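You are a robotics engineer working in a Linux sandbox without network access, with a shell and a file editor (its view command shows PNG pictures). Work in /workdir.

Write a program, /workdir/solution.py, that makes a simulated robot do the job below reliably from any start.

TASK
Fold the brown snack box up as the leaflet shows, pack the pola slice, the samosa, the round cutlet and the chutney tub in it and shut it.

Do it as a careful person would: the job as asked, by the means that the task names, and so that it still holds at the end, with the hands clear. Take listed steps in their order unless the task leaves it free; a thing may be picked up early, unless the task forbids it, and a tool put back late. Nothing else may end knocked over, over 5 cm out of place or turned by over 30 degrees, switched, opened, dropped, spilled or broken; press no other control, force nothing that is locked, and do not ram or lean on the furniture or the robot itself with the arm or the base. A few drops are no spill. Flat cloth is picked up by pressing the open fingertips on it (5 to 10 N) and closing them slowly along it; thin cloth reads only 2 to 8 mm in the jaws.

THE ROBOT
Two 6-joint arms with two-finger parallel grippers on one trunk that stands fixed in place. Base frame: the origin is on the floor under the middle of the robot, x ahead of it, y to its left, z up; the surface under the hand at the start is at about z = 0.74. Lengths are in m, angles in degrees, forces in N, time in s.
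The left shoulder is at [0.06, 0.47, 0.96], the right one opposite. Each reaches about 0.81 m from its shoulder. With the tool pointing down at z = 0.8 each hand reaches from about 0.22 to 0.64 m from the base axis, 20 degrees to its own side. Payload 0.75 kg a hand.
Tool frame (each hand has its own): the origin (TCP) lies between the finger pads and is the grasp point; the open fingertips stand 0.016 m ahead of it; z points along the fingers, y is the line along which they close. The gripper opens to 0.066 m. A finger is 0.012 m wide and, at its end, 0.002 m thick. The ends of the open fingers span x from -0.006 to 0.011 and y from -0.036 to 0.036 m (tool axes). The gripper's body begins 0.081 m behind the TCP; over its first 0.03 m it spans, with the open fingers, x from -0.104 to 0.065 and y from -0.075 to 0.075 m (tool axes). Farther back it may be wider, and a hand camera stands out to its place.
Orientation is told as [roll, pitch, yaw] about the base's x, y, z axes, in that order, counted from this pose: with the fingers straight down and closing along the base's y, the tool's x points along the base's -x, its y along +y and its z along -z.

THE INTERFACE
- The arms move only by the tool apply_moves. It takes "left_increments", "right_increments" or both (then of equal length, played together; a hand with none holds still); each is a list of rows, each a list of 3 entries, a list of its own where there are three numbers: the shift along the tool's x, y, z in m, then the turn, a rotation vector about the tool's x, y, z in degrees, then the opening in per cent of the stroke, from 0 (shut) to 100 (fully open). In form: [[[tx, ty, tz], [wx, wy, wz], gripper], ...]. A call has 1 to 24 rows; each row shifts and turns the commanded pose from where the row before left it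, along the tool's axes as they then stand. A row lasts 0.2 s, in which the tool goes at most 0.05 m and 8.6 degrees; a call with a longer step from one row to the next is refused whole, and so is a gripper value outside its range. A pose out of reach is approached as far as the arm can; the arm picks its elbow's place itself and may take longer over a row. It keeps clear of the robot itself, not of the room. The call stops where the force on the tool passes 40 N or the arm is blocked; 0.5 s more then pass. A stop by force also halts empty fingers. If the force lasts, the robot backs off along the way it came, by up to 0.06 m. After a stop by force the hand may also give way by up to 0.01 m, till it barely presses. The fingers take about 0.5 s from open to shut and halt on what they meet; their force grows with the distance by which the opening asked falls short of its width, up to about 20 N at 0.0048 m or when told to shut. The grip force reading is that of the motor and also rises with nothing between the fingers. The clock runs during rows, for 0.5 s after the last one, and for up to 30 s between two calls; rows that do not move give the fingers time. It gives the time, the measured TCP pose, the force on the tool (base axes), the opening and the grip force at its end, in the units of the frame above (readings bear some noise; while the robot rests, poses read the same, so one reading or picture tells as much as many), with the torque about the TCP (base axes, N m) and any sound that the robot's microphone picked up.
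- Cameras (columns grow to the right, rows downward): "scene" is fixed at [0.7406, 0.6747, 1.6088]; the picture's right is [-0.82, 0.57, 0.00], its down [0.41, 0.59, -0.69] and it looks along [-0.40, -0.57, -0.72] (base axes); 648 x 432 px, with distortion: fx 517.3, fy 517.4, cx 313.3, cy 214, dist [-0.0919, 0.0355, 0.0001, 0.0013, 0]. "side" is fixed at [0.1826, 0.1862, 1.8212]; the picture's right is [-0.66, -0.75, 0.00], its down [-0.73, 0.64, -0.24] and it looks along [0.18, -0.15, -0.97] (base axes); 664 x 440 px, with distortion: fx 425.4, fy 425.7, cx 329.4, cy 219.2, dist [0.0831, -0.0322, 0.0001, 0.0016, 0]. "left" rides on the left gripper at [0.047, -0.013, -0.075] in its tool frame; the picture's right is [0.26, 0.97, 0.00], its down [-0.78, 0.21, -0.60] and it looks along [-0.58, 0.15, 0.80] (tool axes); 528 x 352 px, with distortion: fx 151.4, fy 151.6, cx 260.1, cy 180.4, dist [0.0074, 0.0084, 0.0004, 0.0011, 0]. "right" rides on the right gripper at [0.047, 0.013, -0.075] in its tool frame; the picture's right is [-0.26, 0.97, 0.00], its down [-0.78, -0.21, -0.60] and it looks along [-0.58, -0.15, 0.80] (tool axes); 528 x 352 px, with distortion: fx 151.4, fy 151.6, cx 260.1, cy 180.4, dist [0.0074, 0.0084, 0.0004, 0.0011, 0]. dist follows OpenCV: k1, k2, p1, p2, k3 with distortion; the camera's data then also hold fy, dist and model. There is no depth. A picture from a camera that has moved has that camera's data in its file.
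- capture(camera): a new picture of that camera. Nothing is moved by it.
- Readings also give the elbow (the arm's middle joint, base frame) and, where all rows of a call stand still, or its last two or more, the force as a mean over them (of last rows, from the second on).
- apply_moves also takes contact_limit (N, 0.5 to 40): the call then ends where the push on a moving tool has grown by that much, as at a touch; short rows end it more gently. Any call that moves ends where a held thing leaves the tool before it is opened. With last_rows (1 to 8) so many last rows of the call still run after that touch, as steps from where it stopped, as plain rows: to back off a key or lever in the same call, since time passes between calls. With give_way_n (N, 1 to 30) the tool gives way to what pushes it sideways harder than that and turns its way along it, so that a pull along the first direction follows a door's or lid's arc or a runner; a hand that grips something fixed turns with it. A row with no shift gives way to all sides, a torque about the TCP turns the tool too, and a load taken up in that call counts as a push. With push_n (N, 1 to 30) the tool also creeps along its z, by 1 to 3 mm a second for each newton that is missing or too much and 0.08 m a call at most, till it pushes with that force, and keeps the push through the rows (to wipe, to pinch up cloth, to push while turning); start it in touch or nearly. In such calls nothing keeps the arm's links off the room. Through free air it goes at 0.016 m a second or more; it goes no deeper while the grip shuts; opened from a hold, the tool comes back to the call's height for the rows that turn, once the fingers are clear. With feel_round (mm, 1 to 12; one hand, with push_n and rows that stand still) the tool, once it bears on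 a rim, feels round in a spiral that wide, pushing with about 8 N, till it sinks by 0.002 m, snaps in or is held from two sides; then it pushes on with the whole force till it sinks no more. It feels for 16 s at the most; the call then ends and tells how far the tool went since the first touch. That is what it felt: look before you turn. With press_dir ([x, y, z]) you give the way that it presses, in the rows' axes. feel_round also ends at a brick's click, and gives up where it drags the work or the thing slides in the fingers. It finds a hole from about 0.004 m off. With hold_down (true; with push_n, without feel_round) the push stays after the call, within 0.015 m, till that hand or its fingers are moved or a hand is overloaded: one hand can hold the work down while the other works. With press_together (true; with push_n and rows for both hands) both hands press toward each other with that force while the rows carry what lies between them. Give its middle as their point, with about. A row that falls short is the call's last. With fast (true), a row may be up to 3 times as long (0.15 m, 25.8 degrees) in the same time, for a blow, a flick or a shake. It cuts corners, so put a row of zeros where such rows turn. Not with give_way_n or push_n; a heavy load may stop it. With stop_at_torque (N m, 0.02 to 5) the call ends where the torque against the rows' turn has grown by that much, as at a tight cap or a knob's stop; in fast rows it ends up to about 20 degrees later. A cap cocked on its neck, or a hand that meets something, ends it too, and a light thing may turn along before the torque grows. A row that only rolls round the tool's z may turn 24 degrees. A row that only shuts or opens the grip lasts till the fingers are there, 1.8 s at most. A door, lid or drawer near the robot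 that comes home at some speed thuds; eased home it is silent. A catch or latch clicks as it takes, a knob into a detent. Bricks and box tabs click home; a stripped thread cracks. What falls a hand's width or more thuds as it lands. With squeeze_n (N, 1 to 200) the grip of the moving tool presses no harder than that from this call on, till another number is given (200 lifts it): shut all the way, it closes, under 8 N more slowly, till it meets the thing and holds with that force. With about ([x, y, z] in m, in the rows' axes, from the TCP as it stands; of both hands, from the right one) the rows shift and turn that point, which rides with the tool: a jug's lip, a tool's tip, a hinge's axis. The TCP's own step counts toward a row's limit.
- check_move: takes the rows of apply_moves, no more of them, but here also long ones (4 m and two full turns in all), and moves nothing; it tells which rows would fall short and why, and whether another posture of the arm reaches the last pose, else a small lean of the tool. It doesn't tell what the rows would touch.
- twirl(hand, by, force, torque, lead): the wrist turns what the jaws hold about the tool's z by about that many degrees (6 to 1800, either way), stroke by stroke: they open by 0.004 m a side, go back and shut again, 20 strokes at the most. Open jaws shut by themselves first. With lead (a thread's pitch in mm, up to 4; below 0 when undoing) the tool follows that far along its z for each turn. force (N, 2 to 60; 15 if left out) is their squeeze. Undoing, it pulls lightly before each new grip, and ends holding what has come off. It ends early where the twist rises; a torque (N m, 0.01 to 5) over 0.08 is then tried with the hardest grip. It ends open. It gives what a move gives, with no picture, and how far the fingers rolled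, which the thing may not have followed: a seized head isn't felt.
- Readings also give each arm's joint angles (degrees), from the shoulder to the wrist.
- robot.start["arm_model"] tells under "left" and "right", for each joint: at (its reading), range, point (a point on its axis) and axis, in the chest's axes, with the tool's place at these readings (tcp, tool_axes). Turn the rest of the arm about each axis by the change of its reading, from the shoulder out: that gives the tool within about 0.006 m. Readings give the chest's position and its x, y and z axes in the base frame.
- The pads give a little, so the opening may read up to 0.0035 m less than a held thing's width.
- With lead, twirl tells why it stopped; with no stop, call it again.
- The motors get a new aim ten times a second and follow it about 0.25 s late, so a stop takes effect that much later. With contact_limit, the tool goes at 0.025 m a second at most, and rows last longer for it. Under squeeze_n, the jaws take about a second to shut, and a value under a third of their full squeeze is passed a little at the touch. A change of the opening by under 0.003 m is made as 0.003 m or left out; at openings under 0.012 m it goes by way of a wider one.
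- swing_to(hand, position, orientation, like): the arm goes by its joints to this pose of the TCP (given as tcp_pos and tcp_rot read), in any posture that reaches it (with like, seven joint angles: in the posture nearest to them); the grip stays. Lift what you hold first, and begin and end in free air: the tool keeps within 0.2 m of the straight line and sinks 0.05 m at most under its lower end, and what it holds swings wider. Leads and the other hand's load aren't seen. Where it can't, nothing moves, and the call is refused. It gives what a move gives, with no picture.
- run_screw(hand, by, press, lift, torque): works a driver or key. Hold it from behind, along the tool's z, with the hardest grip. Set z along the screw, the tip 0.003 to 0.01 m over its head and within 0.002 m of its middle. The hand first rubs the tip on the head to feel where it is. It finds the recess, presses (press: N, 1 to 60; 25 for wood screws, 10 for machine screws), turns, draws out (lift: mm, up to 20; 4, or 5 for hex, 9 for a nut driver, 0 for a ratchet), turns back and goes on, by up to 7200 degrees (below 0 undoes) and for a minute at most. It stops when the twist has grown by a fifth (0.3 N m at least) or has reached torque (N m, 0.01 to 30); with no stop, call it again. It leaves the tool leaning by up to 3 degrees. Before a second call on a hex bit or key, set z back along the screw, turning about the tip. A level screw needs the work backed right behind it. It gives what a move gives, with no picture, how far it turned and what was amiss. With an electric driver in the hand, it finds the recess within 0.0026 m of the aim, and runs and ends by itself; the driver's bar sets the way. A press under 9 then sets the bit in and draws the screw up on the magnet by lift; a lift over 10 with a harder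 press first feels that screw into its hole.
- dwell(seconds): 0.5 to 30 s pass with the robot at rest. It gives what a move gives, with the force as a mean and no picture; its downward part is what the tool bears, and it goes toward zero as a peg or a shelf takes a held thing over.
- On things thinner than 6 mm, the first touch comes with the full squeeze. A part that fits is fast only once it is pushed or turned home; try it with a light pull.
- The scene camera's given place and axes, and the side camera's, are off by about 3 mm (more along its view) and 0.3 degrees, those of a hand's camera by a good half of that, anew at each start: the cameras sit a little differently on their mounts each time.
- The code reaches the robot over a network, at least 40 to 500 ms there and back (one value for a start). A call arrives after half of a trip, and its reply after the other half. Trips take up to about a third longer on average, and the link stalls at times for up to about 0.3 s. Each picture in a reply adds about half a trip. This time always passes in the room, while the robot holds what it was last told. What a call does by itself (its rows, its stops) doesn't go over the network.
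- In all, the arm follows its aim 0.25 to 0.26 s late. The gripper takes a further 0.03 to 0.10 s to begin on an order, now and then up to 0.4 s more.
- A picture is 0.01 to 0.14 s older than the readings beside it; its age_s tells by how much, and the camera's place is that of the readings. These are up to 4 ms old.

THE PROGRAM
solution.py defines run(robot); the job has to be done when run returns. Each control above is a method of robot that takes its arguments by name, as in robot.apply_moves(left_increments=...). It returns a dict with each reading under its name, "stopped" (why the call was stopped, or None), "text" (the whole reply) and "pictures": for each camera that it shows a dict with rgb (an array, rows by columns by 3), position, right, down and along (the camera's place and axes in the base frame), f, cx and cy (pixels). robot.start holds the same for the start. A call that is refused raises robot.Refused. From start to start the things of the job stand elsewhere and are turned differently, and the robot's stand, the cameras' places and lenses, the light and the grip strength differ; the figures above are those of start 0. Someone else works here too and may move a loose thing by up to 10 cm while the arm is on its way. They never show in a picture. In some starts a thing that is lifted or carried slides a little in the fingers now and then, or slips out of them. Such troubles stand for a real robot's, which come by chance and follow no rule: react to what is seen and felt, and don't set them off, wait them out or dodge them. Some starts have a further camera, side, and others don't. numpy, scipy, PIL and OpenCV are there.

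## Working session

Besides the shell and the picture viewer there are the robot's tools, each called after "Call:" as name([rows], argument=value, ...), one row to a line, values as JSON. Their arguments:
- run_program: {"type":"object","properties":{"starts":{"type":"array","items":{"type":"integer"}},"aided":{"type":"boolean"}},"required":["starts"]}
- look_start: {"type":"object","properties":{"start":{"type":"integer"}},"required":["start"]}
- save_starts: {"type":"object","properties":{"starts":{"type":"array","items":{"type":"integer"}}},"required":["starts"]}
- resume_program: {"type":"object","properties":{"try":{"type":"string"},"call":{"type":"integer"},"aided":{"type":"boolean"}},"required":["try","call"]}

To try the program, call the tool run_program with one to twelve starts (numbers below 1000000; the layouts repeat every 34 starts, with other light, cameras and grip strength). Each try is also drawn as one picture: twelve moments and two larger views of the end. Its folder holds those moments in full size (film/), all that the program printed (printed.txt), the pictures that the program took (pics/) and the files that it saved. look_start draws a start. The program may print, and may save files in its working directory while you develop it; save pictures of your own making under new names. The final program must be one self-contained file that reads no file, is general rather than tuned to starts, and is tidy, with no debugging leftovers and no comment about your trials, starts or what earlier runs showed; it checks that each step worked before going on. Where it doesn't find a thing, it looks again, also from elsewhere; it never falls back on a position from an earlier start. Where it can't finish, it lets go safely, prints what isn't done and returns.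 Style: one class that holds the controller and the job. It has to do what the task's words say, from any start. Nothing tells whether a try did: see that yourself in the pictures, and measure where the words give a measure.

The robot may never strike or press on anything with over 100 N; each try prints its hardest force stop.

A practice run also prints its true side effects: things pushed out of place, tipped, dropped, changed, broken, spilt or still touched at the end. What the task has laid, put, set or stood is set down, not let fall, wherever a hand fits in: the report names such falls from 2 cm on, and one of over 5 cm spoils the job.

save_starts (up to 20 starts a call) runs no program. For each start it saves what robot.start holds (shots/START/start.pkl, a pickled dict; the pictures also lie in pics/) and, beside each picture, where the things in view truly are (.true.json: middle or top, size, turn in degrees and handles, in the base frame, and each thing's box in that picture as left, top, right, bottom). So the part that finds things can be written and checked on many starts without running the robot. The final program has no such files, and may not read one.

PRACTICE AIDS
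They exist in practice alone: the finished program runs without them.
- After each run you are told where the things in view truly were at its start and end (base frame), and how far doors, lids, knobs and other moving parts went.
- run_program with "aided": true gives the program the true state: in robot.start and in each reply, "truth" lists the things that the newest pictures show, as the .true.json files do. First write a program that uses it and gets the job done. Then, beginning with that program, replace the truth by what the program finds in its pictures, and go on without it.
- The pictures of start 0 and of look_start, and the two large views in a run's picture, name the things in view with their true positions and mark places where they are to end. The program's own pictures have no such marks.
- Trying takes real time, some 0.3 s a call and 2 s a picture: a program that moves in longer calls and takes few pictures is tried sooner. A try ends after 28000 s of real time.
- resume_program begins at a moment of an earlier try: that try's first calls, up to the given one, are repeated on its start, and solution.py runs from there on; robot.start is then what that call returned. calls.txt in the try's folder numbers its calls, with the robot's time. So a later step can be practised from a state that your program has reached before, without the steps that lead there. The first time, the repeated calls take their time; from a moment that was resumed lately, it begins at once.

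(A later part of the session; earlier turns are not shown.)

```bash
cd /workdir; cat src/h_job.py; cat lab.py; cat solution.py; cat ob.sh o.sh
```

```text
    # ------------------------------------------------------------ the steps

    def raise_sides(self):
        for name, stage in (('far side', 'blank'), ('near side', 'sides')):
            if self.box[name] < 85:
                self.fold_flap(name, 156, 85, stage)

    def turn_ears(self):
        for name, goal, least in (('far front ear', 154, 78), ('near front ear', 154, 78),
                                  ('far back ear', 163, 83), ('near back ear', 163, 83)):
            if self.box[name] < least:
                self.place_box('sides')
                self.turn_ear(name, goal)
            if self.box[name] < least:
                raise Failure(f'the {name} does not stay in')

    def crease_flange(self):
        self.fold_flap('inner', 55, 12, 'sides')

    def hold_at(self, stage):
        """Have the box at the place for a stage, held down by the left hand."""
        self.place_box(stage)
        if not self.arms['left'].load.any():
            self.hold_down('left', 0.04, 25)

    def raise_front(self):
        if self.box['front'] < 25 and self.box['top'] < 25:
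            self.hold_at('lifting')
            self.lift_front()
            if self.box['front'] < 25:
                raise Failure('the front wall does not stay up')
        if self.box['top'] < 35:
            self.hold_at('front')
            self.crease_top()
        if self.box['top'] < 35:
            raise Failure('the top of the front wall is not creased')

    def lock_front(self):
        if self.box['front'] < 84:
            self.hold_at('front')
            self.roll_front()
        if self.box['front'] < 84:
            raise Failure('the front wall is not locked')

    def fold_lid_flaps(self):
        for name, goal, least in (('near wing', 160, 88), ('far wing', 160, 88), ('tuck', 98, 47)):
            if self.box[name] < least:
                self.fold_flap(name, goal, least, 'lid')

    def raise_back(self):
        if self.box['back'] < 20:
            self.place_box('lid')
            self.hold_down('right', -0.01, 18)
            self.raise_lid()
        if self.box['back'] < 20:
            raise Failure('the back wall does not stay up')

    def shut_lid(self):
        if self.box['back'] + self.box['lid'] < 175:
            self.push_lid()
            self.tuck_in()
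            self.park('left')
            self.view_from('right', self.at(0, -0.06, 0), 0.2)
            self.look('right', *self.fixed)
        if self.box['back'] + self.box['lid'] < 175:
            raise Failure('the lid does not stay shut')

    def recover(self):
        """After a mishap, clear the hands and see how things stand."""
        self.withdraw()
        if self.room is not None:
            self.view_from('left', self.at(0, 0, 0), 0.2)
            self.look('left', *self.fixed)

    def steps(self):
        return ([('finding the blank', self.survey), ('raising the sides', self.raise_sides),
                 ('turning the ears in', self.turn_ears), ('creasing the flange', self.crease_flange),
                 ('raising the front wall', self.raise_front), ('locking the front wall', self.lock_front), ('folding the lid\'s flaps', self.fold_lid_flaps),
                 ('raising the back wall', self.raise_back)]
                + [(f'packing the {name}', functools.partial(self.pack, name)) for name in FOODS]
                + [('shutting the lid', self.shut_lid)])

    def attempt(self, step, tries=5):
        """Do a step, again after each mishap; returns the last trouble, or None once it has worked."""
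        trouble = None
        for _ in range(tries):
            try:
                if trouble:
                    self.recover()
                step()
                return None
            except (Failure, self.robot.Refused) as failure:
                trouble = failure
                self.trace('left', f'TROUBLE {failure}')
                if not isinstance(failure, Failure):
                    self.drop_commands()
        return trouble

    def work(self):
        steps = self.steps()
        while steps and (trouble := self.attempt(steps[0][1])) is None:
            steps.pop(0)
        self.withdraw()
        if steps:
            print(f'Stopped because {trouble}. Not done: {", ".join(what for what, _ in steps)}.')
        else:
            print('The box is folded, packed and shut.')


def run(robot):
    BoxPacker(robot).work()
import os,sys,pickle,glob,time,traceback
exec(compile(''.join(open(f).read() for f in sorted(glob.glob('/workdir/src/[a-y]_*.py'))),'ALL','exec'))
np.set_printoptions(precision=4,suppress=True,linewidth=220)
TN={'front':'front wall','top':'wall top','inner':'inner wall','back':'back wall','lid':'lid','tuck':'lid flap','near side':'left side','far side':'right side','near front ear':'left front ear','far front ear':'right front ear','near back ear':'left back ear','far back ear':'right back ear','near wing':'left lid wing','far wing':'right lid wing'}
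def I(v): return ','.join(str(int(round(x))) for x in v)
def short(k): return ''.join(w[0] for w in k.split()) if ' ' in k else k
def draw(view,box,scale=1):
    im=cv2.resize(view['rgb'].clip(0,255).astype('u1')[...,::-1],None,fx=scale,fy=scale,interpolation=cv2.INTER_CUBIC)
    r=visible_rims(view,panel_frames(box))
    if len(r['index']):
        off,cl=find_edges(view,r,3)
        for p,b,o,c in zip(r['pixel'],r['bare'],off,cl):
            col=((0,255,0) if b else (255,255,0)) if c>.3 and abs(o)<1.6 else (0,0,255)
            cv2.circle(im,tuple(np.round(((p+.5)*scale-.5)*16).astype(int)),int(14*scale**.5),col,-1,cv2.LINE_AA,4)
    cs,_=cv2.findContours(cv2.resize(view['hidden'],None,fx=scale,fy=scale).astype('u1'),0,2); cv2.drawContours(im,cs,-1,(255,0,255),1)
    return im
class Spy:
    def __init__(s,robot):
        s.r=robot; s.start=robot.start; s.Refused=robot.Refused; s.T={}; s.n=0; s.up(robot.start); s.pics=[]
    def up(s,r):
        for t in r.get('truth') or []: s.T[t['name'].replace('brown snack box','').strip()]=t
    def __getattr__(s,k):
        def f(**kw):
            r=getattr(s.r,k)(**kw); s.up(r); s.n+=1
            if k=='capture': s.pics.append((kw['camera'],r['pictures'][kw['camera']]))
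            if r.get('stopped') or 'out of reach' in r['text']: print('   !!',s.n,k,str(r.get('stopped'))[:(260 if 'held' in str(r.get('stopped')) else 90)],[l[20:260] for l in r['text'].split('\n') if 'reach' in l])
            snd=[l for l in r['text'].split('\n') if 'heard' in l]
            if snd: print('   ~~',s.n,snd)
            return r
        return f
class Lab(BoxPacker):
    def __init__(s,robot,run=None,n=0):
        sys.stdout=open('out.txt','w',buffering=1); s.spy=s.robot=Spy(robot); s.k=0; s.done=0; s.last={}; s.t0=time.time()
        if run: s.load(run,n)
        else: super().__init__(s.spy)
    def tbox(s,box=None):
        T=s.spy.T; b=dict(box or s.box or flat_box(0,0,0))
        if '' in T: b['p']=np.array(T['']['centre'][:2]+[.7415]); b['R']=turn(Z,T['']['yaw'])
        for k,n in TN.items():
            if n in T: b[k]=T[n]['now']
        return b
    def ang(s):
        T=s.spy.T
        if '' not in T: return ''
        b=T['']; now={short(k):T[n]['now'] for k,n in TN.items() if n in T}; now['T']=np.array(b['centre'][:2]+[b['yaw']/1e3])*1e3; now['tilt']=b['tilt']
        ch=[k for k in now if np.max(abs(now[k]-s.last.get(k,0)))>.9]; s.last.update({k:now[k] for k in ch})
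        return ' '.join(f"{k}={I(np.atleast_1d(now[k]))}" for k in ch)
    def trace(s,h,tag=''):
        if s.box is None: return print(tag)
        r=s.reading; p,R=s.pose(h); a,A=s.aimed(h); Rb=s.box['R']
        print(f"{s.spy.n:3d} {tag} {h[0]}",I(Rb.T@(p-s.at(0,0,0))*1e3),'e',I(Rb.T@(p-a)*1e3),'F',I(Rb.T@r[h+'_wrist_force']),'o',round(r[h+'_opening']*1e3,1),s.ang())
        if 'TROUBLE' in tag and 'stopped' not in tag: print('   ',' < '.join(f.name for f in traceback.extract_tb(sys.exc_info()[2])[::-1][:4]))
    show=trace
    def check(s,fit):
        if fit.share<.6: print(f'   weak {fit.found:.0f} {fit.share:.2f} views {len(fit.views)}'); [cv2.imwrite(f'weak{s.spy.n:04d}_{i}.jpg',draw(v,fit.box,1.5)) for i,v in enumerate(fit.views)]
    def accept(s,fit):
        old=s.box or fit.box; super().accept(fit); b=s.box; t=s.tbox()
        if s.room is None or not hasattr(s,'bias'): s.bias=b['p']-t['p']
        bad=(np.linalg.norm((b['p']-t['p']-s.bias)[:2])>.0045 or any(abs(b[k]-t[k])>6 for k in s.unsure) or fit.share<.55) and '' in s.spy.T
        print(f"{s.spy.n:3d} {'BADFIT' if bad else 'FIT'} {fit.found:.0f} {fit.share:.2f} d",I((b['p']-t['p']-s.bias)[:2]*1e3),round(yaw_of(b['R'])-yaw_of(t['R']),1),' '.join(f"{short(k)}={b[k]:.0f}/{t[k]:.0f}"+'!'*int(abs(b[k]-t[k])>5) for k in CREASES if k in s.unsure or (abs(b[k]-t[k])>9 and '' in s.spy.T) or abs(b[k]-old[k])>4))
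        for i,v in enumerate(fit.views): cv2.imwrite(f'fit{s.spy.n:04d}_{i}.jpg',draw(v,b,1.5))
    def look(s,*c,**k):
        st=s.state(); s.spy.pics=[]
        try: return super().look(*c,**k)
        finally: pickle.dump((st,{k:v for k,v in s.reading.items() if k!='pictures'},c,s.spy.pics,s.tbox()),open(f'look{s.spy.n:04d}.pkl','wb'))
    def state(s):
        d={k:v for k,v in s.__dict__.items() if k not in('robot','spy','reading','room','t0')}
        if s.room is not None: d['room_']=[c.cell_contents for c in s.room.__closure__]
        return pickle.dumps(dict(d,TT=s.spy.T))
    def setstate(s,b):
        s.__dict__.update(pickle.loads(b)); s.room=None
        if hasattr(s,'room_'):
            low,room,step=s.room_; s.room=lambda points: sample(room,(points[...,:2]-low)/step)
    def dump(s):
        open(f'state{s.spy.n}.pkl','wb').write(s.state()); print('dump',s.spy.n,'step',s.done,f'real {time.time()-s.t0:.0f}s')
    def load(s,run,n):
        s.setstate(open(glob.glob(f'/workdir/runs/{run}*/state{n}.pkl')[0],'rb').read()); s.spy.T=s.TT; s.spy.up(s.spy.start); c=s.clicks; s.note(s.spy.start); s.clicks=c; s.spy.n=n
    def go(s,upto=99,tries=3):
        steps=s.steps()
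        while s.done<min(upto,len(steps)):
            print('==',steps[s.done][0])
            if s.attempt(steps[s.done][1],tries): print('GAVE UP'); break
            s.done+=1; s.dump()
        if s.done==len(steps): s.withdraw(); print('DONE')
def which(robot):
    t=robot.start['time']; best=[]
    for f in sorted(glob.glob('/workdir/runs/*/state*.pkl'))[::-1]:
        d,n=f.split('/')[-2],int(f.split('state')[-1][:-4])
        try: l=[x for x in open(f'/workdir/runs/{d}/calls.txt') if x.startswith(f'{n} ')]
        except OSError: continue
        if l: best.append((abs(float(l[0].split()[1])-t),d,n))
    e,d,n=min(best,key=lambda b:b[0]); assert e<.8,(e,d,n,t)
    return d,n
import sys; sys.path.insert(0,'/workdir')
from lab import *
def run(robot):
    s=Lab(robot,*which(robot))
    k=len(glob.glob('/workdir/runs/11*_start17'))
    if k>1: s.SQ=(10,); s.MOST=11
    s.click_home((-1,0)); s.trace('right','end')
#!/bin/bash
# usage: ob.sh N [keep-regex] [from] [max lines]
for r in $(ls -d runs/* | tail -$1); do echo "#### $r"; sed -n "/${3:-.}/,\$p" $r/out.txt | grep -E "==|TROUBLE|BADFIT|!!|~~|GAVE|DONE|dump|Error|${2:-zzz}" | cut -c1-150 | head -${4:-60}; tail -3 $r/printed.txt; done
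#!/bin/bash
r=$(ls -d runs/* | tail -1); cat $r/out.txt | cut -c1-${1:-330}
```

```bash
cd /workdir; cat src/d_control.py
```

```text
# ---------------------------------------------------------------- the job

OTHER = dict(left='right', right='left')
PARKED = dict(left=np.array([0.3, 0.6, 1.0]), right=np.array([0.3, -0.45, 1.0]))
SET = 0.575             # the share of a fold that a crease keeps
LOCKED = dict({name: 89.6 for name in CREASES if 'side' in name or 'front' in name}, top=78.5, inner=100.5)
LID_FOLDS = ([dict(back=back, lid=-2) for back in range(20, 50, 3)] + [dict(back=87, lid=lid) for lid in range(45, 94, 3)]
             + [dict(back=back, lid=lid) for back in range(40, 85, 5) for lid in range(5, 65, 5)])
SPOTS = [(0.039, 0.041), (0.028, 0.03), (-0.041, 0.041), (0.041, -0.04), (-0.04, -0.04), (-0.05, 0.03), (0.03, -0.05),
         (-0.05, -0.05), (0, 0.045), (0.045, 0), (0, -0.045), (-0.045, 0), (0, 0)]

# For each stage: the least x of the box's middle, how far that must be from the table's edge, the range of its y, how
# far before it the table must be free, and points of the box with the hand that works there and its longest reach.
STAGES = {
    'blank': (0.35, 0.05, (0.0, 0.24), 0, [('left', 0.0965, 0, 0.55)]),
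    'sides': (0.4, 0.105, (0.0, 0.28), 0, [('left', 0.0965, -0.145, 0.575)]),
    'lifting': (0.365, 0.06, (0.0, 0.2), 0.2, [('right', 0, -0.1, 0.56), ('left', 0, 0.04, 0.58)]),
    'front': (0.365, 0.06, (0.0, 0.2), 0.16, [('right', 0, -0.1, 0.56), ('left', 0, 0.04, 0.58)]),
    'lid': (0.387, 0.1, (0.05, 0.2), 0, [('left', 0.11, 0.25, 0.54), ('right', 0, -0.01, 0.66)]),
    'packing': (0.375, 0.06, (0.02, 0.2), 0.125, [('right', 0.04, 0.04, 0.665), ('left', 0, 0.02, 0.6)]),
}


class Failure(Exception):
    """A step that could not be done."""


class BoxPacker:
    PARTS = dict(left=slice(BOX_SIZE, BOX_SIZE + 18), right=slice(BOX_SIZE + 18, BOX_SIZE + 36),
                 scene=slice(BOX_SIZE + 36, BOX_SIZE + 42), side=slice(BOX_SIZE + 42, BOX_SIZE + 48))

    def __init__(self, robot):
        self.robot = robot
        self.arms = {hand: make_arm(robot.start, hand) for hand in HANDS}
        self.fixed = {name: np.zeros(6) for name in ('scene', 'side') if name in robot.start['pictures']}
        self.doubt = np.diag(np.r_[np.zeros(BOX_SIZE), ARM_DOUBT, ARM_DOUBT, ([0.004] * 3 + [0.005] * 3) * 2] ** 2)
        self.box = self.table_edge = self.room = None
        self.unsure = {}            # crease -> the folds that it may have by now
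        self.packed = {}            # food -> its outline in the box's frame
        self.clicks = 0
        self.note(robot.start)
        for arm in self.arms.values():
            arm.aim = arm.q

    # ------------------------------------------------------------ moving

    def note(self, reply):
        self.reading = reply
        self.clicks += sum(line.count('click') for line in reply['text'].splitlines() if line.startswith('heard'))
        for hand, arm in self.arms.items():
            arm.q, _ = inverse(arm, np.array(reply[hand + '_tcp_pos']), from_rpy(reply[hand + '_tcp_rot']),
                               np.radians(reply[hand + '_joint angles'])[JOINTS])

    def pose(self, hand):
        """Where the tool is."""
        return true_pose(self.arms[hand], self.arms[hand].q)

    def aimed(self, hand):
        """Where the tool was last sent."""
        return true_pose(self.arms[hand], self.arms[hand].aim)

    def sync(self, hand):
        """Make the robot's commanded pose known again; the hand must be in free air."""
        arm = self.arms[hand]
        p, R, _, _ = forward(arm, arm.q - give(arm, arm.q, np.zeros(6)))
        angles = Rotation.from_matrix(R @ DOWN).as_euler('xyz', degrees=True)
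        self.note(self.robot.swing_to(hand=hand, position=p.tolist(), orientation=angles.tolist(),
                                      like=self.reading[hand + '_joint angles']))
        arm.command, arm.aim, arm.heading, arm.trim, arm.load = (p, R), arm.q, np.zeros(6), np.zeros(6), np.zeros(6)
        arm.adrift = False

    def rows_to(self, hand, q, opening, load):
        """Rows that bring the joints to q, with their friction and their give made up for."""
        arm = self.arms[hand]
        arm.heading = np.clip(arm.heading + (q - arm.aim) / np.radians(0.06), -1, 1)
        arm.aim, arm.opening, arm.load = q, opening, load
        p, R, _, _ = forward(arm, q - give(arm, q, load) + LAG * arm.heading + arm.trim)
        here, facing = arm.command
        twist = rotvec(facing.T @ R)
        count = int(max(np.linalg.norm(p - here) / 0.048, np.degrees(np.linalg.norm(twist)) / 8.4)) + 1
        arm.command = p, R
        return [[((facing @ spin(twist * i / count)).T @ (p - here) / count).tolist(),
                 np.degrees(twist / count).tolist(), float(np.clip(100 * opening / STROKE, 0, 100))]
                for i in range(count)]

    def play(self, hand, rows, **options):
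        for first in range(0, len(rows), 24):
            self.note(self.robot.apply_moves(**{hand + '_increments': rows[first:first + 24]}, **options))
            if self.reading['stopped'] or 'out of reach' in self.reading['text']:
                self.drop_commands()
                raise Failure(f'the {hand} arm was stopped')

    def drop_commands(self):
        """After a stop the robot goes on from where the tools are."""
        for hand, arm in self.arms.items():
            arm.command, arm.adrift, arm.opening = forward(arm, arm.q)[:2], True, self.reading[hand + '_opening']
            arm.aim, arm.heading, arm.trim, arm.load = arm.q, np.zeros(6), np.zeros(6), np.zeros(6)

    def path_rows(self, hand, stops, speed=0.15, rate=35):
        """Rows along straight lines through stops: dicts of p, R, opening and load, each kept if left out."""
        arm, rows = self.arms[hand], []
        before = dict(vars(arm))
        for stop in stops:
            (here, facing), load = self.aimed(hand), arm.load
            p, R = stop.get('p', here), stop.get('R', facing)
            twist = rotvec(R @ facing.T)
            count = int(max(np.linalg.norm(p - here) / speed, np.degrees(np.linalg.norm(twist)) / rate) / 0.2) + 1
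            count = max(count, stop.get('rows', 1))
            for t in np.arange(1, count + 1) / count:
                q, miss = joints_for(arm, here + t * (p - here), spin(t * twist) @ facing, arm.aim)
                if miss > 0.004:
                    vars(arm).update(before)
                    raise Failure(f'the {hand} arm cannot reach {np.round(p, 3)}')
                rows += self.rows_to(hand, q, stop.get('opening', arm.opening),
                                     load + t * (stop.get('load', load) - load))
        return rows

    def follow(self, hand, stops, speed=0.15, rate=35, **options):
        self.play(hand, self.path_rows(hand, stops, speed, rate), **options)

    def headroom(self, p, least):
        """The height at which a tool over p is clear of the card and of all else that lies on the table."""
        if self.box is None:
            return TABLE + least
        card = card_points(self.box)
        off = np.maximum(np.linalg.norm(card[:, :2] - p[:2], axis=1) - 0.08, 0)
        return max(TABLE + least, (card[:, 2] - off).max() + 0.033)

    def above(self, hand, p, R, least):
        """The point over p that has headroom, drawn toward the shoulder as far as the reach demands."""
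        arm = self.arms[hand]
        high = np.r_[p[:2], max(p[2], self.headroom(p, least))]
        for _ in range(12):
            if high[0] < 0.3 or posture(arm, high, R, 12) is not None:
                break
            high = high + 0.005 * unit((arm.points[1] - high) * [1, 1, 0])
        return high

    def travel(self, hand, p, R, opening=None, least=0.085, level=False):
        """Go to a pose by the joints, over the top of everything; level keeps a load flat."""
        arm = self.arms[hand]
        goal = posture(arm, self.above(hand, p, R, least), R, 8)
        if goal is None:
            raise Failure(f'the {hand} arm cannot reach {np.round(p, 3)}')
        if not self.arms[OTHER[hand]].load.any() and abs(p[1]) < 0.4:
            self.park(OTHER[hand])
        here, facing = self.aimed(hand)
        rows = self.path_rows(hand, [dict(p=self.above(hand, here, facing, least), load=np.zeros(6))])
        if arm.adrift:
            self.play(hand, rows)
            self.sync(hand)
            rows = []
        start = arm.aim
        count = int(np.degrees(abs(goal - start) / [4.5, 5, 6, 7, 7, 8]).max()) + 1
        for t in np.arange(1, count + 1) / count:
            q = start + t * (goal - start)
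            point, axes = true_pose(arm, q)
            point[2] = max(point[2], self.headroom(point, least))
            upright = spin(np.cross(axes @ unit(facing[2] + t * (R[2] - facing[2])), Z)) @ axes
            for wish in [upright] * level + [axes]:
                raised, miss = joints_for(arm, point, wish, q)
                if miss < 0.01:
                    q = raised
                    break
            rows += self.rows_to(hand, q, arm.opening if opening is None else opening, np.zeros(6))
        self.play(hand, rows)
        if np.linalg.norm(self.aimed(hand)[0] - p) > 0.001:
            self.follow(hand, [dict(p=p, R=R)])

    def park(self, hand):
        """Take a hand out of the other one's way and out of the cameras' sight of the box."""
        if np.linalg.norm(self.pose(hand)[0] - PARKED[hand]) > 0.03:
            self.travel(hand, PARKED[hand], DOWN, STROKE, 0.12)

    def settle(self, hand, within=0.0012, tries=4):
        """In free air, work off what the joints still miss of their aim."""
        arm = self.arms[hand]
        for _ in range(tries):
            miss = arm.aim - arm.q
            if np.linalg.norm(self.pose(hand)[0] - self.aimed(hand)[0]) < within and abs(miss).max() < 0.008:
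                break
            off = abs(miss) > np.radians(0.06)
            onward = off & (miss * arm.heading > 0)
            arm.trim = arm.trim + miss * np.where(onward, 1, 0.3 * off)
            arm.heading = np.where(off & ~onward, np.sign(miss), arm.heading)
            self.play(hand, self.rows_to(hand, arm.aim, arm.opening, arm.load))

    def give_in(self, hand):
        """In touch, accept the tool's place as it is, so that only the load asked for acts on it."""
        arm = self.arms[hand]
        off = np.r_[self.pose(hand)[0] - self.aimed(hand)[0], 0, 0, 0]
        arm.trim = arm.trim + np.linalg.solve(forward(arm, arm.q)[2], off)

    def style(self, hand, poses, leans=(0, 10, -10, 20, -20, 30, -30)):
        """The way round and the lean in which the arm goes most easily through poses(flip, lean), or None."""
        arm, costs = self.arms[hand], {}
        for lean in leans:
            if costs and abs(lean) > min(costs.values()):
                break
            for flip in (1, -1):
                path = poses(flip, lean)
                joints = track(arm, path)
                if joints is not None:
                    q = np.degrees(joints)
                    low = min((pose['p'] + HAND @ pose['R'].T)[:, 2].min() for pose in path) - TABLE
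                    costs[flip, lean] = (abs(lean) + 2 * max(0, 35 - q[:, 2].min()) + 2 * max(0, 22 - abs(q[:, 4]).min())
                                         + 500 * max(0, 0.04 - low) + 0.03 * abs(q[0, 5] - np.degrees(arm.aim[5]))
                                         + 0.02 * abs(q[:, 5]).max())
        return min(costs, key=costs.get, default=None)

    def let_go(self, hand, opening, rise=0.03):
        """Ease the grip, stop pressing, open the jaws and draw back along the fingers."""
        eased = min(opening, max(self.reading[hand + '_opening'] + 0.005, 0.012))
        p, R = self.aimed(hand)
        self.follow(hand, [dict(opening=eased, rows=3), dict(load=np.zeros(6)), dict(p=p - 0.004 * R[:, 2]),
                           dict(opening=opening, rows=2), dict(p=p - rise * R[:, 2])], speed=0.08, squeeze_n=200)

    def withdraw(self):
        """Let go of whatever the hands hold or press, and park them."""
        for hand in HANDS:
            for _ in range(3):
                try:
                    if np.linalg.norm(self.pose(hand)[0] - PARKED[hand]) > 0.03:
                        self.let_go(hand, min(STROKE, self.reading[hand + '_opening'] + 0.012), 0.025)
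                        self.arms[hand].laden = False
                        self.park(hand)
                    break
                except (Failure, self.robot.Refused):
                    self.drop_commands()

    # ------------------------------------------------------------ looking

    def view(self, camera, picture=None):
        """A picture from where its camera is believed to be, and how that place follows from the errors."""
        picture = picture or self.robot.capture(camera=camera)['pictures'][camera]
        follows = np.zeros((6, len(self.doubt)))
        if camera in self.fixed:
            view = make_view(picture)
            follows[:, self.PARTS[camera]] = np.eye(6)
            return dict(moved_view(view, view['position'], self.fixed[camera]), follows=follows)
        arm = self.arms[camera]
        view = make_view(picture, arm.mount, self.reading[camera + '_opening'], arm.laden)
        q, _ = inverse(arm, *view['tool'], arm.q)
        p, R = true_pose(arm, q)
        lever = R @ (arm.mount[0] + arm.error[12:15])
        stand, mount = np.eye(6), np.kron(np.eye(2), R)
        stand[:3, 3:], mount[:3, 3:] = -cross_matrix(p - arm.points[1]), cross_matrix(lever) @ R
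        follows[:, self.PARTS[camera]] = np.hstack([forward(arm, q + arm.error[:6])[2], stand, mount])
        return dict(view, position=p + lever, axes=arm.mount[1] @ (R @ spin(arm.error[15:])).T, tool=(p, R),
                    follows=follows)

    def fit(self, views, box, shift, twist, reaches, unsure=()):
        """One fit of the box, from a guess that may be off by shift (m) and twist (degrees)."""
        creases = [(4 if name in self.unsure else 1.2) * (abs(box[name]) > 0.5 and name not in unsure) for name in CREASES]
        loose = np.r_[shift, shift, 0, 0, 0, np.radians([twist] + creases), np.zeros(len(self.doubt) - BOX_SIZE)]
        doubt = self.doubt + np.diag(loose ** 2)
        follows = np.vstack([np.eye(BOX_SIZE, len(doubt))] + [view['follows'] for view in views])
        jitter = np.concatenate([[1e-6] * BOX_SIZE] + [[0.0002] * 3 + [0.0003] * 3 if view['tool'] is None
                                                       else [0.0007] * 3 + [0.003] * 3 for view in views])
        prior = follows @ doubt @ follows.T + np.diag(jitter ** 2)
        state, posterior, support = fit_box(box, views, prior, reaches, unsure)
        gain = np.linalg.solve(prior, follows @ doubt).T
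        change = gain @ state
        found, visible = np.sum(list(support.values()), 0)
        seen = [moved_view(view, pivot(view), motion) for view, motion in zip(views, state[BOX_SIZE:].reshape(-1, 6))]
        return SimpleNamespace(box=moved_box(box, change), change=change, support=support, views=seen, found=found,
                               doubt=doubt - gain @ (prior - posterior) @ gain.T, share=found / max(visible, 60))

    def accept(self, fit):
        self.box, self.doubt = fit.box, (fit.doubt + fit.doubt.T) / 2
        self.doubt[6:BOX_SIZE] = self.doubt[:, 6:BOX_SIZE] = 0
        for hand, arm in self.arms.items():
            arm.error = arm.error + fit.change[self.PARTS[hand]]
        for name in self.fixed:
            self.fixed[name] = self.fixed[name] + fit.change[self.PARTS[name]]

    def look(self, *cameras, lost=False):
        """Find the box anew and measure the creases that have been worked on; returns how far it had moved."""
        views, before = [self.view(camera) for camera in cameras], self.box
        fit = self.fit(views, before, 0.006, 2, (16, 12, 8, 5, 3, 3), self.unsure)
        if lost or fit.share < 0.6:
            views += [self.view(camera) for camera in self.fixed if camera not in cameras]
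            guesses = [before] + [search_box(some, before, before['p'] - 0.15, before['p'] + 0.15,
                                             yaw_of(before['R']) + np.arange(-40, 41, 4))
                                  for some in (views, views[-len(self.fixed):])]
            fit = max((self.fit(views, guess, 0.012, 4, (20, 16, 12, 8, 5, 3, 3), self.unsure) for guess in guesses),
                      key=lambda fit: fit.share)
        self.check(fit)
        if fit.share < 0.45:
            raise Failure('the box is not to be made out')
        if self.unsure:
            box = dict(fit.box)
            for name in sorted(self.unsure, key=CREASES.index):
                box.update(max(self.unsure[name], key=lambda folds: fold_score(fit.views, dict(box, **folds), name)))
            fit = self.fit(views, box, 0.004, 1.5, (5, 3, 3))
        self.accept(fit)
        self.unsure = {}
        return np.linalg.norm(self.box['p'] - before['p']) + 0.1 * np.linalg.norm(rotvec(self.box['R'] @ before['R'].T))

    def may_be(self, name, low, high, step=3):
        """Have the next look measure a crease between these angles."""
        self.unsure[name] = [{name: angle} for angle in np.arange(low, high + 1, step)]

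    def approach(self, hand, pose, opening=STROKE):
        """Hover at a pose and look from there; what was planned holds only if the box is still about where it was."""
        self.travel(hand, pose['p'], pose['R'], opening)
        if self.look(hand) > 0.025:
            raise Failure('the box has moved')

    def view_from(self, hand, point, height, yaw=0, roll=0):
        """Go over a point to look at it, with the tool leaning and drawn toward the shoulder as far as it must."""
        outward = unit((point - self.arms[hand].points[1]) * [1, 1, 0])
        heading = turn(outward, roll) @ turn(Z, np.degrees(np.arctan2(outward[1], outward[0])) + yaw) @ DOWN
        for lean, short in [(lean, 0) for lean in (0, 10, 20, 30)] + [(35, 0.02 * n) for n in range(12)]:
            R = turn(np.cross(outward, Z), lean) @ heading
            p = point - short * outward - height * R[:, 2]
            p[2] = max(p[2], self.headroom(p, 0.085))
            if posture(self.arms[hand], p, R, 25) is not None:
                break
        self.travel(hand, p, R, STROKE)

    def at(self, *point):
        """A point of the box's frame (m, z from the table) in the base frame."""
        return self.box['p'] + self.box['R'] @ (np.array(point) - CARD / 2 * Z)

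    # ------------------------------------------------------------ the work place

    def survey(self):
        """Find the blank, learn from it how the arms truly stand, and map the table."""
        for hand in HANDS:
            self.sync(hand)
            self.park(hand)
        views = [self.view(camera) for camera in self.fixed]
        self.find_blank(views)
        for hand, middle in (('right', -0.13), ('left', 0.02)):
            for height, yaw, roll in ((0.16, 0, 0), (0.12, -65, 15), (0.12, 60, -15), (0.1, -25, -5)):
                self.view_from(hand, self.at(0, middle, 0), height, yaw, roll)
                picture, doubt = self.robot.capture(camera=hand)['pictures'][hand], self.doubt
                self.accept(self.fit([self.view(hand, picture)], self.box, 0, 0, (25, 25, 25, 16, 16, 12, 8, 5, 3)))
                self.doubt = doubt
                fit = self.fit([self.view(hand, picture)], self.box, 0, 0, (8, 5, 3, 3))
                self.check(fit)
                if fit.share < 0.4:
                    raise Failure('the blank is not to be made out')
                self.accept(fit)
                views += fit.views
        self.table_edge, self.room = map_table(views, self.box)

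    def find_blank(self, views):
        for _ in range(2):
            guess = search_box(views, flat_box(0, 0, 0), (0.2, -0.3), (0.75, 0.5), range(-180, 180, 4))
            fit = self.fit(views, guess, 0.01, 3, (8, 8, 5, 3, 3))
            self.check(fit)
            if fit.share > 0.5:
                return self.accept(fit)
            self.view_from('left', np.array([0.4, 0.15, TABLE]), 0.28)
            views = [self.view(camera) for camera in ('left', *self.fixed)]
        raise Failure('the blank is not to be seen')

    def place_box(self, stage):
        """Slide the box, unless it already lies well, to where the hands reach the points of a stage of the work."""
        nearest, support, span, free, reaches = STAGES[stage]
        outline = np.r_[(card_points(self.box)[::4] - self.box['p']) @ self.box['R'], [(-0.02, -free, 0), (0.02, -free, 0)]]
        flat = max(self.box['near side'], self.box['far side']) < 60

        def cost(places, yaw):
            points, R = places[:, None] + outline @ turn(Z, yaw).T, turn(Z, yaw)[:2, :2]
            crowded = 0.02 - self.room(points) - np.minimum(points[..., 2] - TABLE, 0.02) * (points[..., 1] < places[:, 1:2])
            terms = [10 * crowded.max(1), 3 * (nearest - places[:, 0]), 5 * (self.table_edge + support - places[:, 0]),
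                     span[0] - places[:, 1], places[:, 1] - span[1]]
            terms += [np.linalg.norm(places[:, :2] + R @ [x, y] - self.arms[hand].points[1, :2], axis=1) - most
                      for hand, x, y, most in reaches]
            return np.maximum(terms, 0).sum(0)

        for _ in range(4):
            here, yaw = self.box['p'], yaw_of(self.box['R'])
            places = np.array([(x, y, here[2]) for x in np.arange(0.3, 0.56, 0.005) for y in np.arange(-0.06, 0.36, 0.005)])
            costs = cost(places, yaw * flat)
            snug = np.max([cost(places + step, yaw * flat) for step in (0.01 * X, -0.01 * X, 0.012 * Y, -0.012 * Y)], 0)
            best = np.argmin(costs + 0.3 * snug + 0.01 * np.linalg.norm(places - here, axis=1))
            if (flat or abs(yaw) < 7) and cost(here[None], yaw)[0] < costs[best] + (0.06 if flat else 0.015):
                return
            self.trace('left', f'place {stage} {I(places[best][:2] * 1000)} {costs[best]:.3f} now {cost(here[None], yaw)[0]:.3f}')
            if self.arms['left'].load.any():
                self.lift_off('left')
            (self.drag_blank if flat else self.shift_box)(places[best])

    def drag_blank(self, place):
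        """Wipe the flat blank toward a place with the fingertips, which it follows by a little over half."""
        def pose(share, flip, lean, up=0.0, force=0.0):
            point = self.at(0, y, CARD + up) + (share / 0.6 - 1 / 3) * shift
            return pressing(tip_at(point, jaws_across(crease_frame(self.box, 'back'), 0, flip, lean)), point, -force * Z)

        shift = (place - self.box['p']) * min(1, 0.11 / np.linalg.norm(place - self.box['p']))
        for y in (0.03, 0.12, 0.22):
            style = self.style('left', lambda *style: [pose(0, *style, 0.07), pose(0, *style), pose(1, *style)], (0, 15, -15))
            if style:
                break
        else:
            raise Failure('the blank is out of reach')
        self.approach('left', pose(0, *style, 0.07))
        self.follow('left', [pose(0, *style, 0.008)], speed=0.08)
        self.follow('left', [pose(0, *style), dict(pose(0, *style, force=11), rows=3), pose(1, *style, force=11)], speed=0.05)
        self.lift_off('left')
        self.box['p'] = self.box['p'] + shift
        self.look('left', lost=True)

    def shift_box(self, place):
        """Take a standing wall by its faces and slide the box to another place, square to the table."""
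        def grip(share, flip, lean, height=0.022):
            box = dict(self.box, p=self.box['p'] + share * (place - self.box['p']),
                       R=turn(Z, (1 - share) * yaw_of(self.box['R'])))
            crease = crease_frame(box, name, along)
            out = -0.003 if name == 'front' else 0.008 / np.tan(np.radians(box[name]))
            return tip_at(in_plane(crease, out, height), jaws_across(crease, 0, flip, lean))

        for hand, name, along in (('left', 'near side', 0), ('left', 'far side', 0), ('left', 'far side', -0.06),
                                  ('left', 'near side', 0.06), ('right', 'front', 0), ('right', 'near side', -0.05)):
            style = self.box[name] >= 60 and self.style(hand, lambda *style: [
                grip(0, *style, 0.07), grip(0, *style), grip(0.5, *style), grip(1, *style), grip(1, *style, 0.07)],
                (0, 10, -10, 20, -20))
            if style:
                break
        else:
            raise Failure('no wall of the box is within reach')
        self.approach(hand, grip(0, *style, 0.07), 0.05)
        self.follow(hand, [grip(0, *style, 0.055), grip(0, *style), dict(opening=0, rows=4)], speed=0.08, squeeze_n=12)
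        self.trace(hand, f'grip {name} {along} {style}')
        if self.reading[hand + '_opening'] > 0.001:
            self.follow(hand, [grip(share, *style) for share in (0.25, 0.5, 0.75, 1)] + [dict(rows=2)], speed=0.08, rate=15)
            self.box.update(p=place, R=np.eye(3))
        self.let_go(hand, 0.04, 0.05)
        self.look(hand)
```

```bash
cd /workdir; cat src/f_lid.py src/g_pack.py
```

```text
    # ------------------------------------------------------------ back wall and lid

    def raise_lid(self, goal=94):
        """Take the near wing by its faces and pull the back wall and the lid up with it."""
        def grip(back, flip, lean, height=0.02, pull=0.0):
            box = dict(self.box, back=back, lid=0)
            point = in_plane(crease_frame(box, 'near wing', -0.01), 0.003, height)
            R = turn(box['R'][:, 0], 0.55 * back + lean) @ jaws_across(
                crease_frame(dict(box, back=0), 'near wing'), 0, flip, 0)
            return pressing(tip_at(point, R), point, pull * panel_frames(box)['lid'][0][:, 1])

        hand, way = 'left', np.linspace(self.box['back'], goal, 13)
        style = self.style(hand, lambda *style: [grip(way[0], *style, 0.065)] + [grip(back, *style) for back in way[::4]],
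                           (0, 8, -8))
        if style is None:
            raise Failure('the lid is out of reach')
        self.approach(hand, grip(way[0], *style, 0.065), 0.05)
        self.unsure['back'] = [dict(back=back, lid=-2) for back in np.arange(0, 60, 1.5)]
        self.follow(hand, [grip(way[0], *style, 0.05), grip(way[0], *style), dict(opening=0, rows=7)], speed=0.08, squeeze_n=7)
        self.trace(hand, f'grip {style}')
        self.follow(hand, [grip(back, *style, pull=1.0) for back in way[1:]] + [dict(rows=14)], speed=0.08)
        self.trace(hand, 'raised')
        self.follow(hand, [grip(back, *style) for back in np.linspace(goal, 42, 7)[1:]], speed=0.08)
        self.let_go(hand, 0.05, 0.055)
        self.trace(hand, 'off')
        self.lift_off('right')
        self.look(hand, 'scene')

    def stop_box(self, hand, name, look):
        """Stand the fingers on the table against the front or back wall, so that the box cannot slide."""
        def pose(flip, lean, off=0.0, up=0.0, force=0.0):
            crease = crease_frame(self.box, name)
            R = turn(crease.axis, -28) @ jaws_across(crease_frame(self.box, 'near side'), lean, flip, 0)
            point = in_plane(crease, 0.0105 + off, up - CARD / 2)
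            return pressing(tip_at(point, R), point, -force * Z)

        style = self.style(hand, lambda *style: [pose(*style, 0.015, 0.07), pose(*style)], (0,))
        if style is None:
            raise Failure(f'the {name} wall is out of reach')
        if look:
            self.approach(hand, pose(*style, 0.015, 0.07), 0.06)
        else:
            self.travel(hand, pose(*style, 0.015, 0.07)['p'], pose(*style)['R'], 0.06)
        self.follow(hand, [pose(*style, 0.012, 0.02)], speed=0.08)
        self.follow(hand, [pose(*style, 0, 0.005)], speed=0.04)
        self.settle(hand)
        self.follow(hand, [pose(*style), dict(pose(*style, force=12), rows=3)], speed=0.04)
        self.trace(hand, 'stop')

    def push_lid(self, goal=68):
        """Push the lid over from behind with the left hand, while the right one keeps the box from sliding."""
        def pose(back, lid, flip, lean, off=0.0, force=0.0):
            R, t = panel_frames(dict(self.box, back=back, lid=lid))['lid']
            tool = turn(self.box['R'][:, 0], -25) @ jaws_across(crease_frame(self.box, 'near side'), lean, flip, 0)
            end = t + R @ [0, 0.345, -CARD / 2]
            behind = np.clip((105 - back - lid) / 40, 0, 1)
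            point = ((1 - behind) * (t + R @ [0, 0.25, -CARD / 2 - 0.003])
                     + behind * (end + 0.03 * tool[:, 2] + 0.014 * np.cross(self.box['R'][:, 0], tool[:, 2])))
            point = point + off * self.box['R'][:, 1]
            return pressing(dict(p=point - tool @ [0.003, 0, 0.016], R=tool), point, force * R[:, 2])

        if self.box['lid'] < 40:
            self.stop_box('right', 'front', True)
        back, lid = self.box['back'], self.box['lid']
        rising = ([(angle, lid) for angle in np.linspace(back, 90, 7)]
                  + [(90, angle) for angle in np.linspace(lid, max(lid, 28), 5)[1:]])
        sinking = [(90, angle) for angle in np.linspace(rising[-1][1], goal, 7)[1:]]
        style = self.style('left', lambda *style: [pose(back, lid, *style, 0.025)]
                           + [pose(*fold, *style) for fold in (rising + sinking)[1::3]], (0,))
        if style is None:
            raise Failure('the lid is out of reach')
        start = pose(back, lid, *style, 0.025)
        self.travel('left', start['p'], start['R'], 0.06)
        self.unsure['back'] = LID_FOLDS
        self.follow('left', [pose(*fold, *style, force=1) for fold in rising], speed=0.06)
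        self.trace('left', 'risen')
        if self.arms['right'].load.any():
            self.lift_off('right')
            self.follow('right', [dict(p=self.aimed('right')[0] - 0.1 * self.box['R'][:, 1])])
        self.follow('left', [pose(*fold, *style, force=1) for fold in sinking], speed=0.06)
        self.trace('left', 'pushed')
        self.box.update(back=90, lid=goal - 4)

    def tuck_in(self):
        """Take the lid over from the left hand, curl its tuck in behind the front wall and press it shut."""
        def astride(total, tuck, flip, lean, off=0.0, push=0.0):
            """One fingertip on the lid near its end and the other on the tuck's outer face."""
            frames = panel_frames(dict(self.box, back=85.5, lid=total - 85.5, tuck=tuck))
            (R, t), (R_tuck, t_tuck), crease = frames['lid'], frames['tuck'], crease_frame(self.box, 'front')
            inner = t + R @ [0, 0.316, -CARD / 2 - off]
            outer = t_tuck + R_tuck @ [0, np.interp(total, [163, 170], [0.368, 0.362]), -CARD / 2 - off]
            span = outer - inner
            tool = jaws_across(crease, np.degrees(np.arctan2(span[2], span @ crease.out)), flip, lean)
            return dict(pressing(tip_at((inner + outer) / 2, tool), outer, 0.7 * (off == 0) * R[:, 2] - push * R[:, 1]),
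                        opening=np.linalg.norm(span))

        def press(total, tilt, force, flip, lean):
            R, t = panel_frames(dict(self.box, back=86.5, lid=total - 86.5))['lid']
            point, tool = t + R @ [0, 0.316, -CARD / 2], jaws_across(crease_frame(self.box, 'front'), tilt, flip, lean)
            return dict(pressing(tip_at(point, tool, -flip * 0.027), point, -force * Z), opening=0.054, rows=3)

        hand, total, tuck = 'right', self.box['back'] + self.box['lid'], self.box['tuck']
        style = self.style(hand, lambda *style: [astride(total, tuck, *style, 0.02), astride(161, 103, *style),
                                                 astride(171, 100, *style), press(180, 0, 0, *style)])
        if style is None:
            raise Failure('the tuck is out of reach')
        over = astride(total, tuck, *style, 0.03)
        self.unsure = {}
        self.may_be('lid', 50, 77, 1.5)
        self.approach(hand, dict(over, p=over['p'] + 0.03 * crease_frame(self.box, 'front').out))
        total, tuck = self.box['back'] + self.box['lid'], self.box['tuck']
        self.unsure['back'] = LID_FOLDS
        self.follow(hand, [astride(total, tuck, *style, 0.012)], speed=0.06)
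        self.settle(hand)
        self.follow(hand, [astride(angle, tuck, *style) for angle in np.linspace(total, 158, 4)], speed=0.04)
        self.trace(hand, 'astride')
        p, R = self.aimed('left')
        self.follow('left', [dict(p=p - 0.03 * R[:, 2], load=np.zeros(6)),
                             dict(p=p - 0.03 * R[:, 2] + 0.1 * self.box['R'][:, 1])])
        self.stop_box('left', 'back', False)
        self.follow(hand, [astride(158 + 3 * t, tuck + t * (104 - tuck), *style, push=3 * t)
                           for t in np.linspace(0, 1, 7)[1:]] + [dict(rows=2)], speed=0.03, rate=20)
        self.trace(hand, 'tuck')
        for total in (165, 168, 171):
            self.follow(hand, [astride(total, 104 - 0.5 * (total - 161), *style, push=3)], speed=0.03)
            self.trace(hand, f'down {total}')
        for stop in ((172, -25, 1), (174, -10, 2), (178, 0, 3), (181, 0, 4)):
            self.follow(hand, [press(*stop, *style)], speed=0.03)
            self.trace(hand, f'press {stop}')
        self.follow(hand, [dict(rows=10)])
        self.lift_off('left')
        self.lift_off(hand)
        self.box.update(back=87, lid=93, tuck=87)

    # ------------------------------------------------------------ packing

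    def spot_food(self, name, views, low, high, step=0.002):
        """The clearest sight of a food between two corners, on whatever it lies, or None."""
        view, seen = max(((view, match_food(view, name, low, high, BOARD, step)) for view in views),
                         key=lambda pair: pair[1].score)
        if seen.score < 0.55:
            return None
        around = np.c_[seen.p[:2] + _ring(0.04), np.full(24, BOARD)]
        pixels = project(view, around)[0][None]
        white = (sample(view['warm'], pixels, 1.0) < 0.3) & (sample(view['light'], pixels) > 4.4)
        inside = abs((seen.p - self.box['p']) @ self.box['R'])[:2].max() < 0.095
        if inside or white.mean() < 0.15:
            seen = match_food(view, name, seen.p - 0.015, seen.p + 0.015, TABLE + CARD * inside, step)
        seen.inside = inside
        return seen

    def find_food(self, name, hint=None):
        """Find a food with the fixed cameras or by looking over the table, and then from close by."""
        hand, low, high = 'right', (0.2, -0.55), (0.78, 0.3)
        for point in (hint, None, (0.35, -0.2), (0.55, -0.2), self.box['p'], (0.4, -0.4), (0.6, -0.35), (0.3, -0.05)):
            if point is not None:
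                self.view_from(hand, np.r_[point[:2], TABLE], 0.1 if point is hint else 0.17)
            if point is hint:
                seen = hint is not None and self.spot_food(name, [self.view(hand)], hint - 0.05, hint + 0.05)
            else:
                views = [self.view(camera) for camera in (hand, *self.fixed)[point is None:]]
                seen = self.spot_food(name, views, low, high)
                if seen:
                    self.view_from(hand, seen.p, 0.1)
                    seen = self.spot_food(name, [self.view(hand)], seen.p - 0.05, seen.p + 0.05)
            if seen:
                return seen
        raise Failure(f'the {name} is not to be seen')

    def in_box(self, points):
        """Points of the table's plane in the box's frame."""
        return (points - self.box['p'][:2]) @ self.box['R'][:2, :2]

    def plan_carry(self, name, seen):
        """The easiest grip on a food with which it can also be set down in a free part of the box."""
        arm, food = self.arms['right'], FOODS[name]
        card = card_points(self.box)
        card = card[card[:, 2] > TABLE + 0.012]
        packed = [self.box['p'][:2] + outline @ self.box['R'][:2, :2].T for outline in self.packed.values()]
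        around = np.concatenate([card] + [np.c_[outline, np.full(len(outline), TABLE + z)]
                                          for outline in packed for z in (0.01, 0.025)])
        spots = [spot for spot in (self.at(x, y, CARD) for x, y in SPOTS)
                 if all(gap(outline, [spot]) > 0.025 for outline in packed)]
        options = sorted(((lean, tilt) for lean in (0, 12, -12, 22, -22, 30, -30, 37, -37, 43, -43)
                          for tilt in (0, 8, -8, 15, -15, 22, -22)), key=lambda way: abs(way[0]) + 4 * abs(way[1]))

        def grip(p, yaw, way, middle, lean, tilt):
            R = turn(Z, yaw + way - 90) @ turn(X, tilt) @ turn(Y, lean) @ DOWN
            point = p + turn(Z, yaw) @ middle + (0.011 + 0.012 * np.sin(np.radians(abs(tilt)))) * Z
            return dict(p=point - R @ [0.003, 0, 0.009], R=R)

        def effort(pose, opening, rise):
            """How awkward it is to go down to a pose, or None where that is out of reach or touches something."""
            if np.linalg.norm(pose['p'] - 0.19 * pose['R'][:, 2] - arm.points[1]) > 0.68:
                return None
            if any(hand_gap(pose, opening, around - up * Z) < 0.005 for up in (0, 0.015, 0.03)):
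                return None
            joints = track(arm, [pose, dict(pose, p=pose['p'] + rise * Z)], 14)
            return None if joints is None else abs(np.degrees(joints[0, 5])) / 6 - min(np.degrees(joints[0, 2]), 60)

        @functools.cache
        def picks(lean, tilt):
            found = [(cost, way + flip, middle, width) for way, middle, width in food.grips for flip in (0, 180)
                     if (cost := effort(grip(seen.p, seen.yaw, way + flip, middle, lean, tilt), width + 0.014, 0.04)) is not None]
            return sorted(found, key=lambda pick: pick[0])[:2]

        for spot in spots:
            for lean, tilt in options:
                for _, way, middle, width in picks(lean, tilt):
                    places = []
                    for yaw in range(0, 360, 15):
                        local = food_outline(name, np.zeros(3), yaw - yaw_of(self.box['R']))
                        p = spot - self.box['R'] @ np.r_[(local.max(0) + local.min(0)) / 2, 0]
                        outline, pose = food_outline(name, p, yaw), grip(p, yaw, way, middle, lean, tilt / 2)
                        if (abs(self.in_box(outline)).max() < 0.083 and all(gap(other, outline) > 0.005 for other in packed)
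                                and (cost := effort(pose, width + 0.012, 0.06)) is not None):
                            places.append((cost, yaw, pose))
                    if places:
                        return (grip(seen.p, seen.yaw, way, middle, lean, tilt),
                                min(places, key=lambda place: place[:2])[2], width)
        raise Failure(f'the {name} cannot be reached')

    def set_down(self, pose):
        """Lower a held food until it rests, let it go and draw the fingers out."""
        hand = 'right'
        self.follow(hand, [dict(pose, p=pose['p'] + 0.05 * Z)], speed=0.08)
        self.settle(hand)
        self.follow(hand, [dict(p=pose['p'] + 0.015 * Z)], speed=0.08)
        self.follow(hand, [dict(p=pose['p'] - 0.0015 * Z), dict(rows=2)], speed=0.03)
        self.trace(hand, 'set')
        self.follow(hand, [dict(opening=max(self.reading[hand + '_opening'], 0.03) + 0.011, rows=5)], squeeze_n=200)
        self.arms[hand].laden = False
        p, R = self.aimed(hand)
        self.follow(hand, [dict(p=p - 0.03 * R[:, 2]), dict(p=p - 0.03 * R[:, 2] + 0.045 * Z)], speed=0.07)

    def carry(self, name, seen):
        """Take a food gently to its place in the box and set it down; returns that place."""
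        hand, period = 'right', FOODS[name].period
        pick, place, width = self.plan_carry(name, seen)
        self.travel(hand, pick['p'] + 0.04 * Z, pick['R'], STROKE)
        self.settle(hand)
        again = self.spot_food(name, [self.view(hand)], seen.p - 0.012, seen.p + 0.012, 0.001)
        self.trace(hand, f'again {again and (again.p - seen.p, again.yaw - seen.yaw, again.score)}')
        if not again or abs((again.yaw - seen.yaw + period / 2) % period - period / 2) > 15:
            raise Failure(f'the {name} has moved')
        pick['p'] = pick['p'] + again.p - seen.p
        self.follow(hand, [dict(p=pick['p'] + 0.026 * Z, opening=min(STROKE, width + (0.014 if seen.inside else 0.024)))],
                    speed=0.06)
        self.settle(hand)
        self.follow(hand, [pick], speed=0.05)
        self.follow(hand, [dict(opening=0, rows=9)], squeeze_n=4)
        self.trace(hand, 'grip')

        def check_grip():
            if self.reading[hand + '_opening'] < 0.55 * width:
                raise Failure(f'the {name} is not in the fingers')

        check_grip()
        self.arms[hand].laden, planned = True, self.box
        try:
            self.follow(hand, [dict(p=pick['p'] + 0.012 * Z), dict(rows=3)], speed=0.04)
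            check_grip()
            self.travel(hand, place['p'] + 0.06 * Z, place['R'], None, place['p'][2] + 0.06 - TABLE, True)
            check_grip()
            self.look(hand)
            swivel = self.box['R'] @ planned['R'].T
            place = dict(p=self.box['p'] + swivel @ (place['p'] - planned['p']), R=swivel @ place['R'])
            if track(self.arms[hand], [dict(place, p=place['p'] + 0.05 * Z), place], 10) is None:
                raise Failure('the box has moved')
        except Failure:
            self.follow(hand, [dict(opening=0, rows=3)], squeeze_n=4)
            if self.reading[hand + '_opening'] > 0.55 * width:
                self.travel(hand, pick['p'] + 0.05 * Z, pick['R'], None, 0.085, True)
                self.set_down(pick)
            raise
        self.set_down(place)
        return place['p']

    def pack(self, name):
        """Bring a food into the box, and see that it lies there."""
        self.place_box('packing')
        seen = self.find_food(name)
        self.trace('right', f'seen {name} {seen}')
        if not (seen.inside and abs(self.in_box(food_outline(name, seen.p, seen.yaw))).max() < 0.088):
            seen = self.find_food(name, self.carry(name, seen))
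            self.trace('right', f'seen {name} {seen}')
        outline = self.in_box(food_outline(name, seen.p, seen.yaw))
        if abs(outline).max() > 0.094:
            raise Failure(f'the {name} is not in the box')
        self.packed[name] = outline
```

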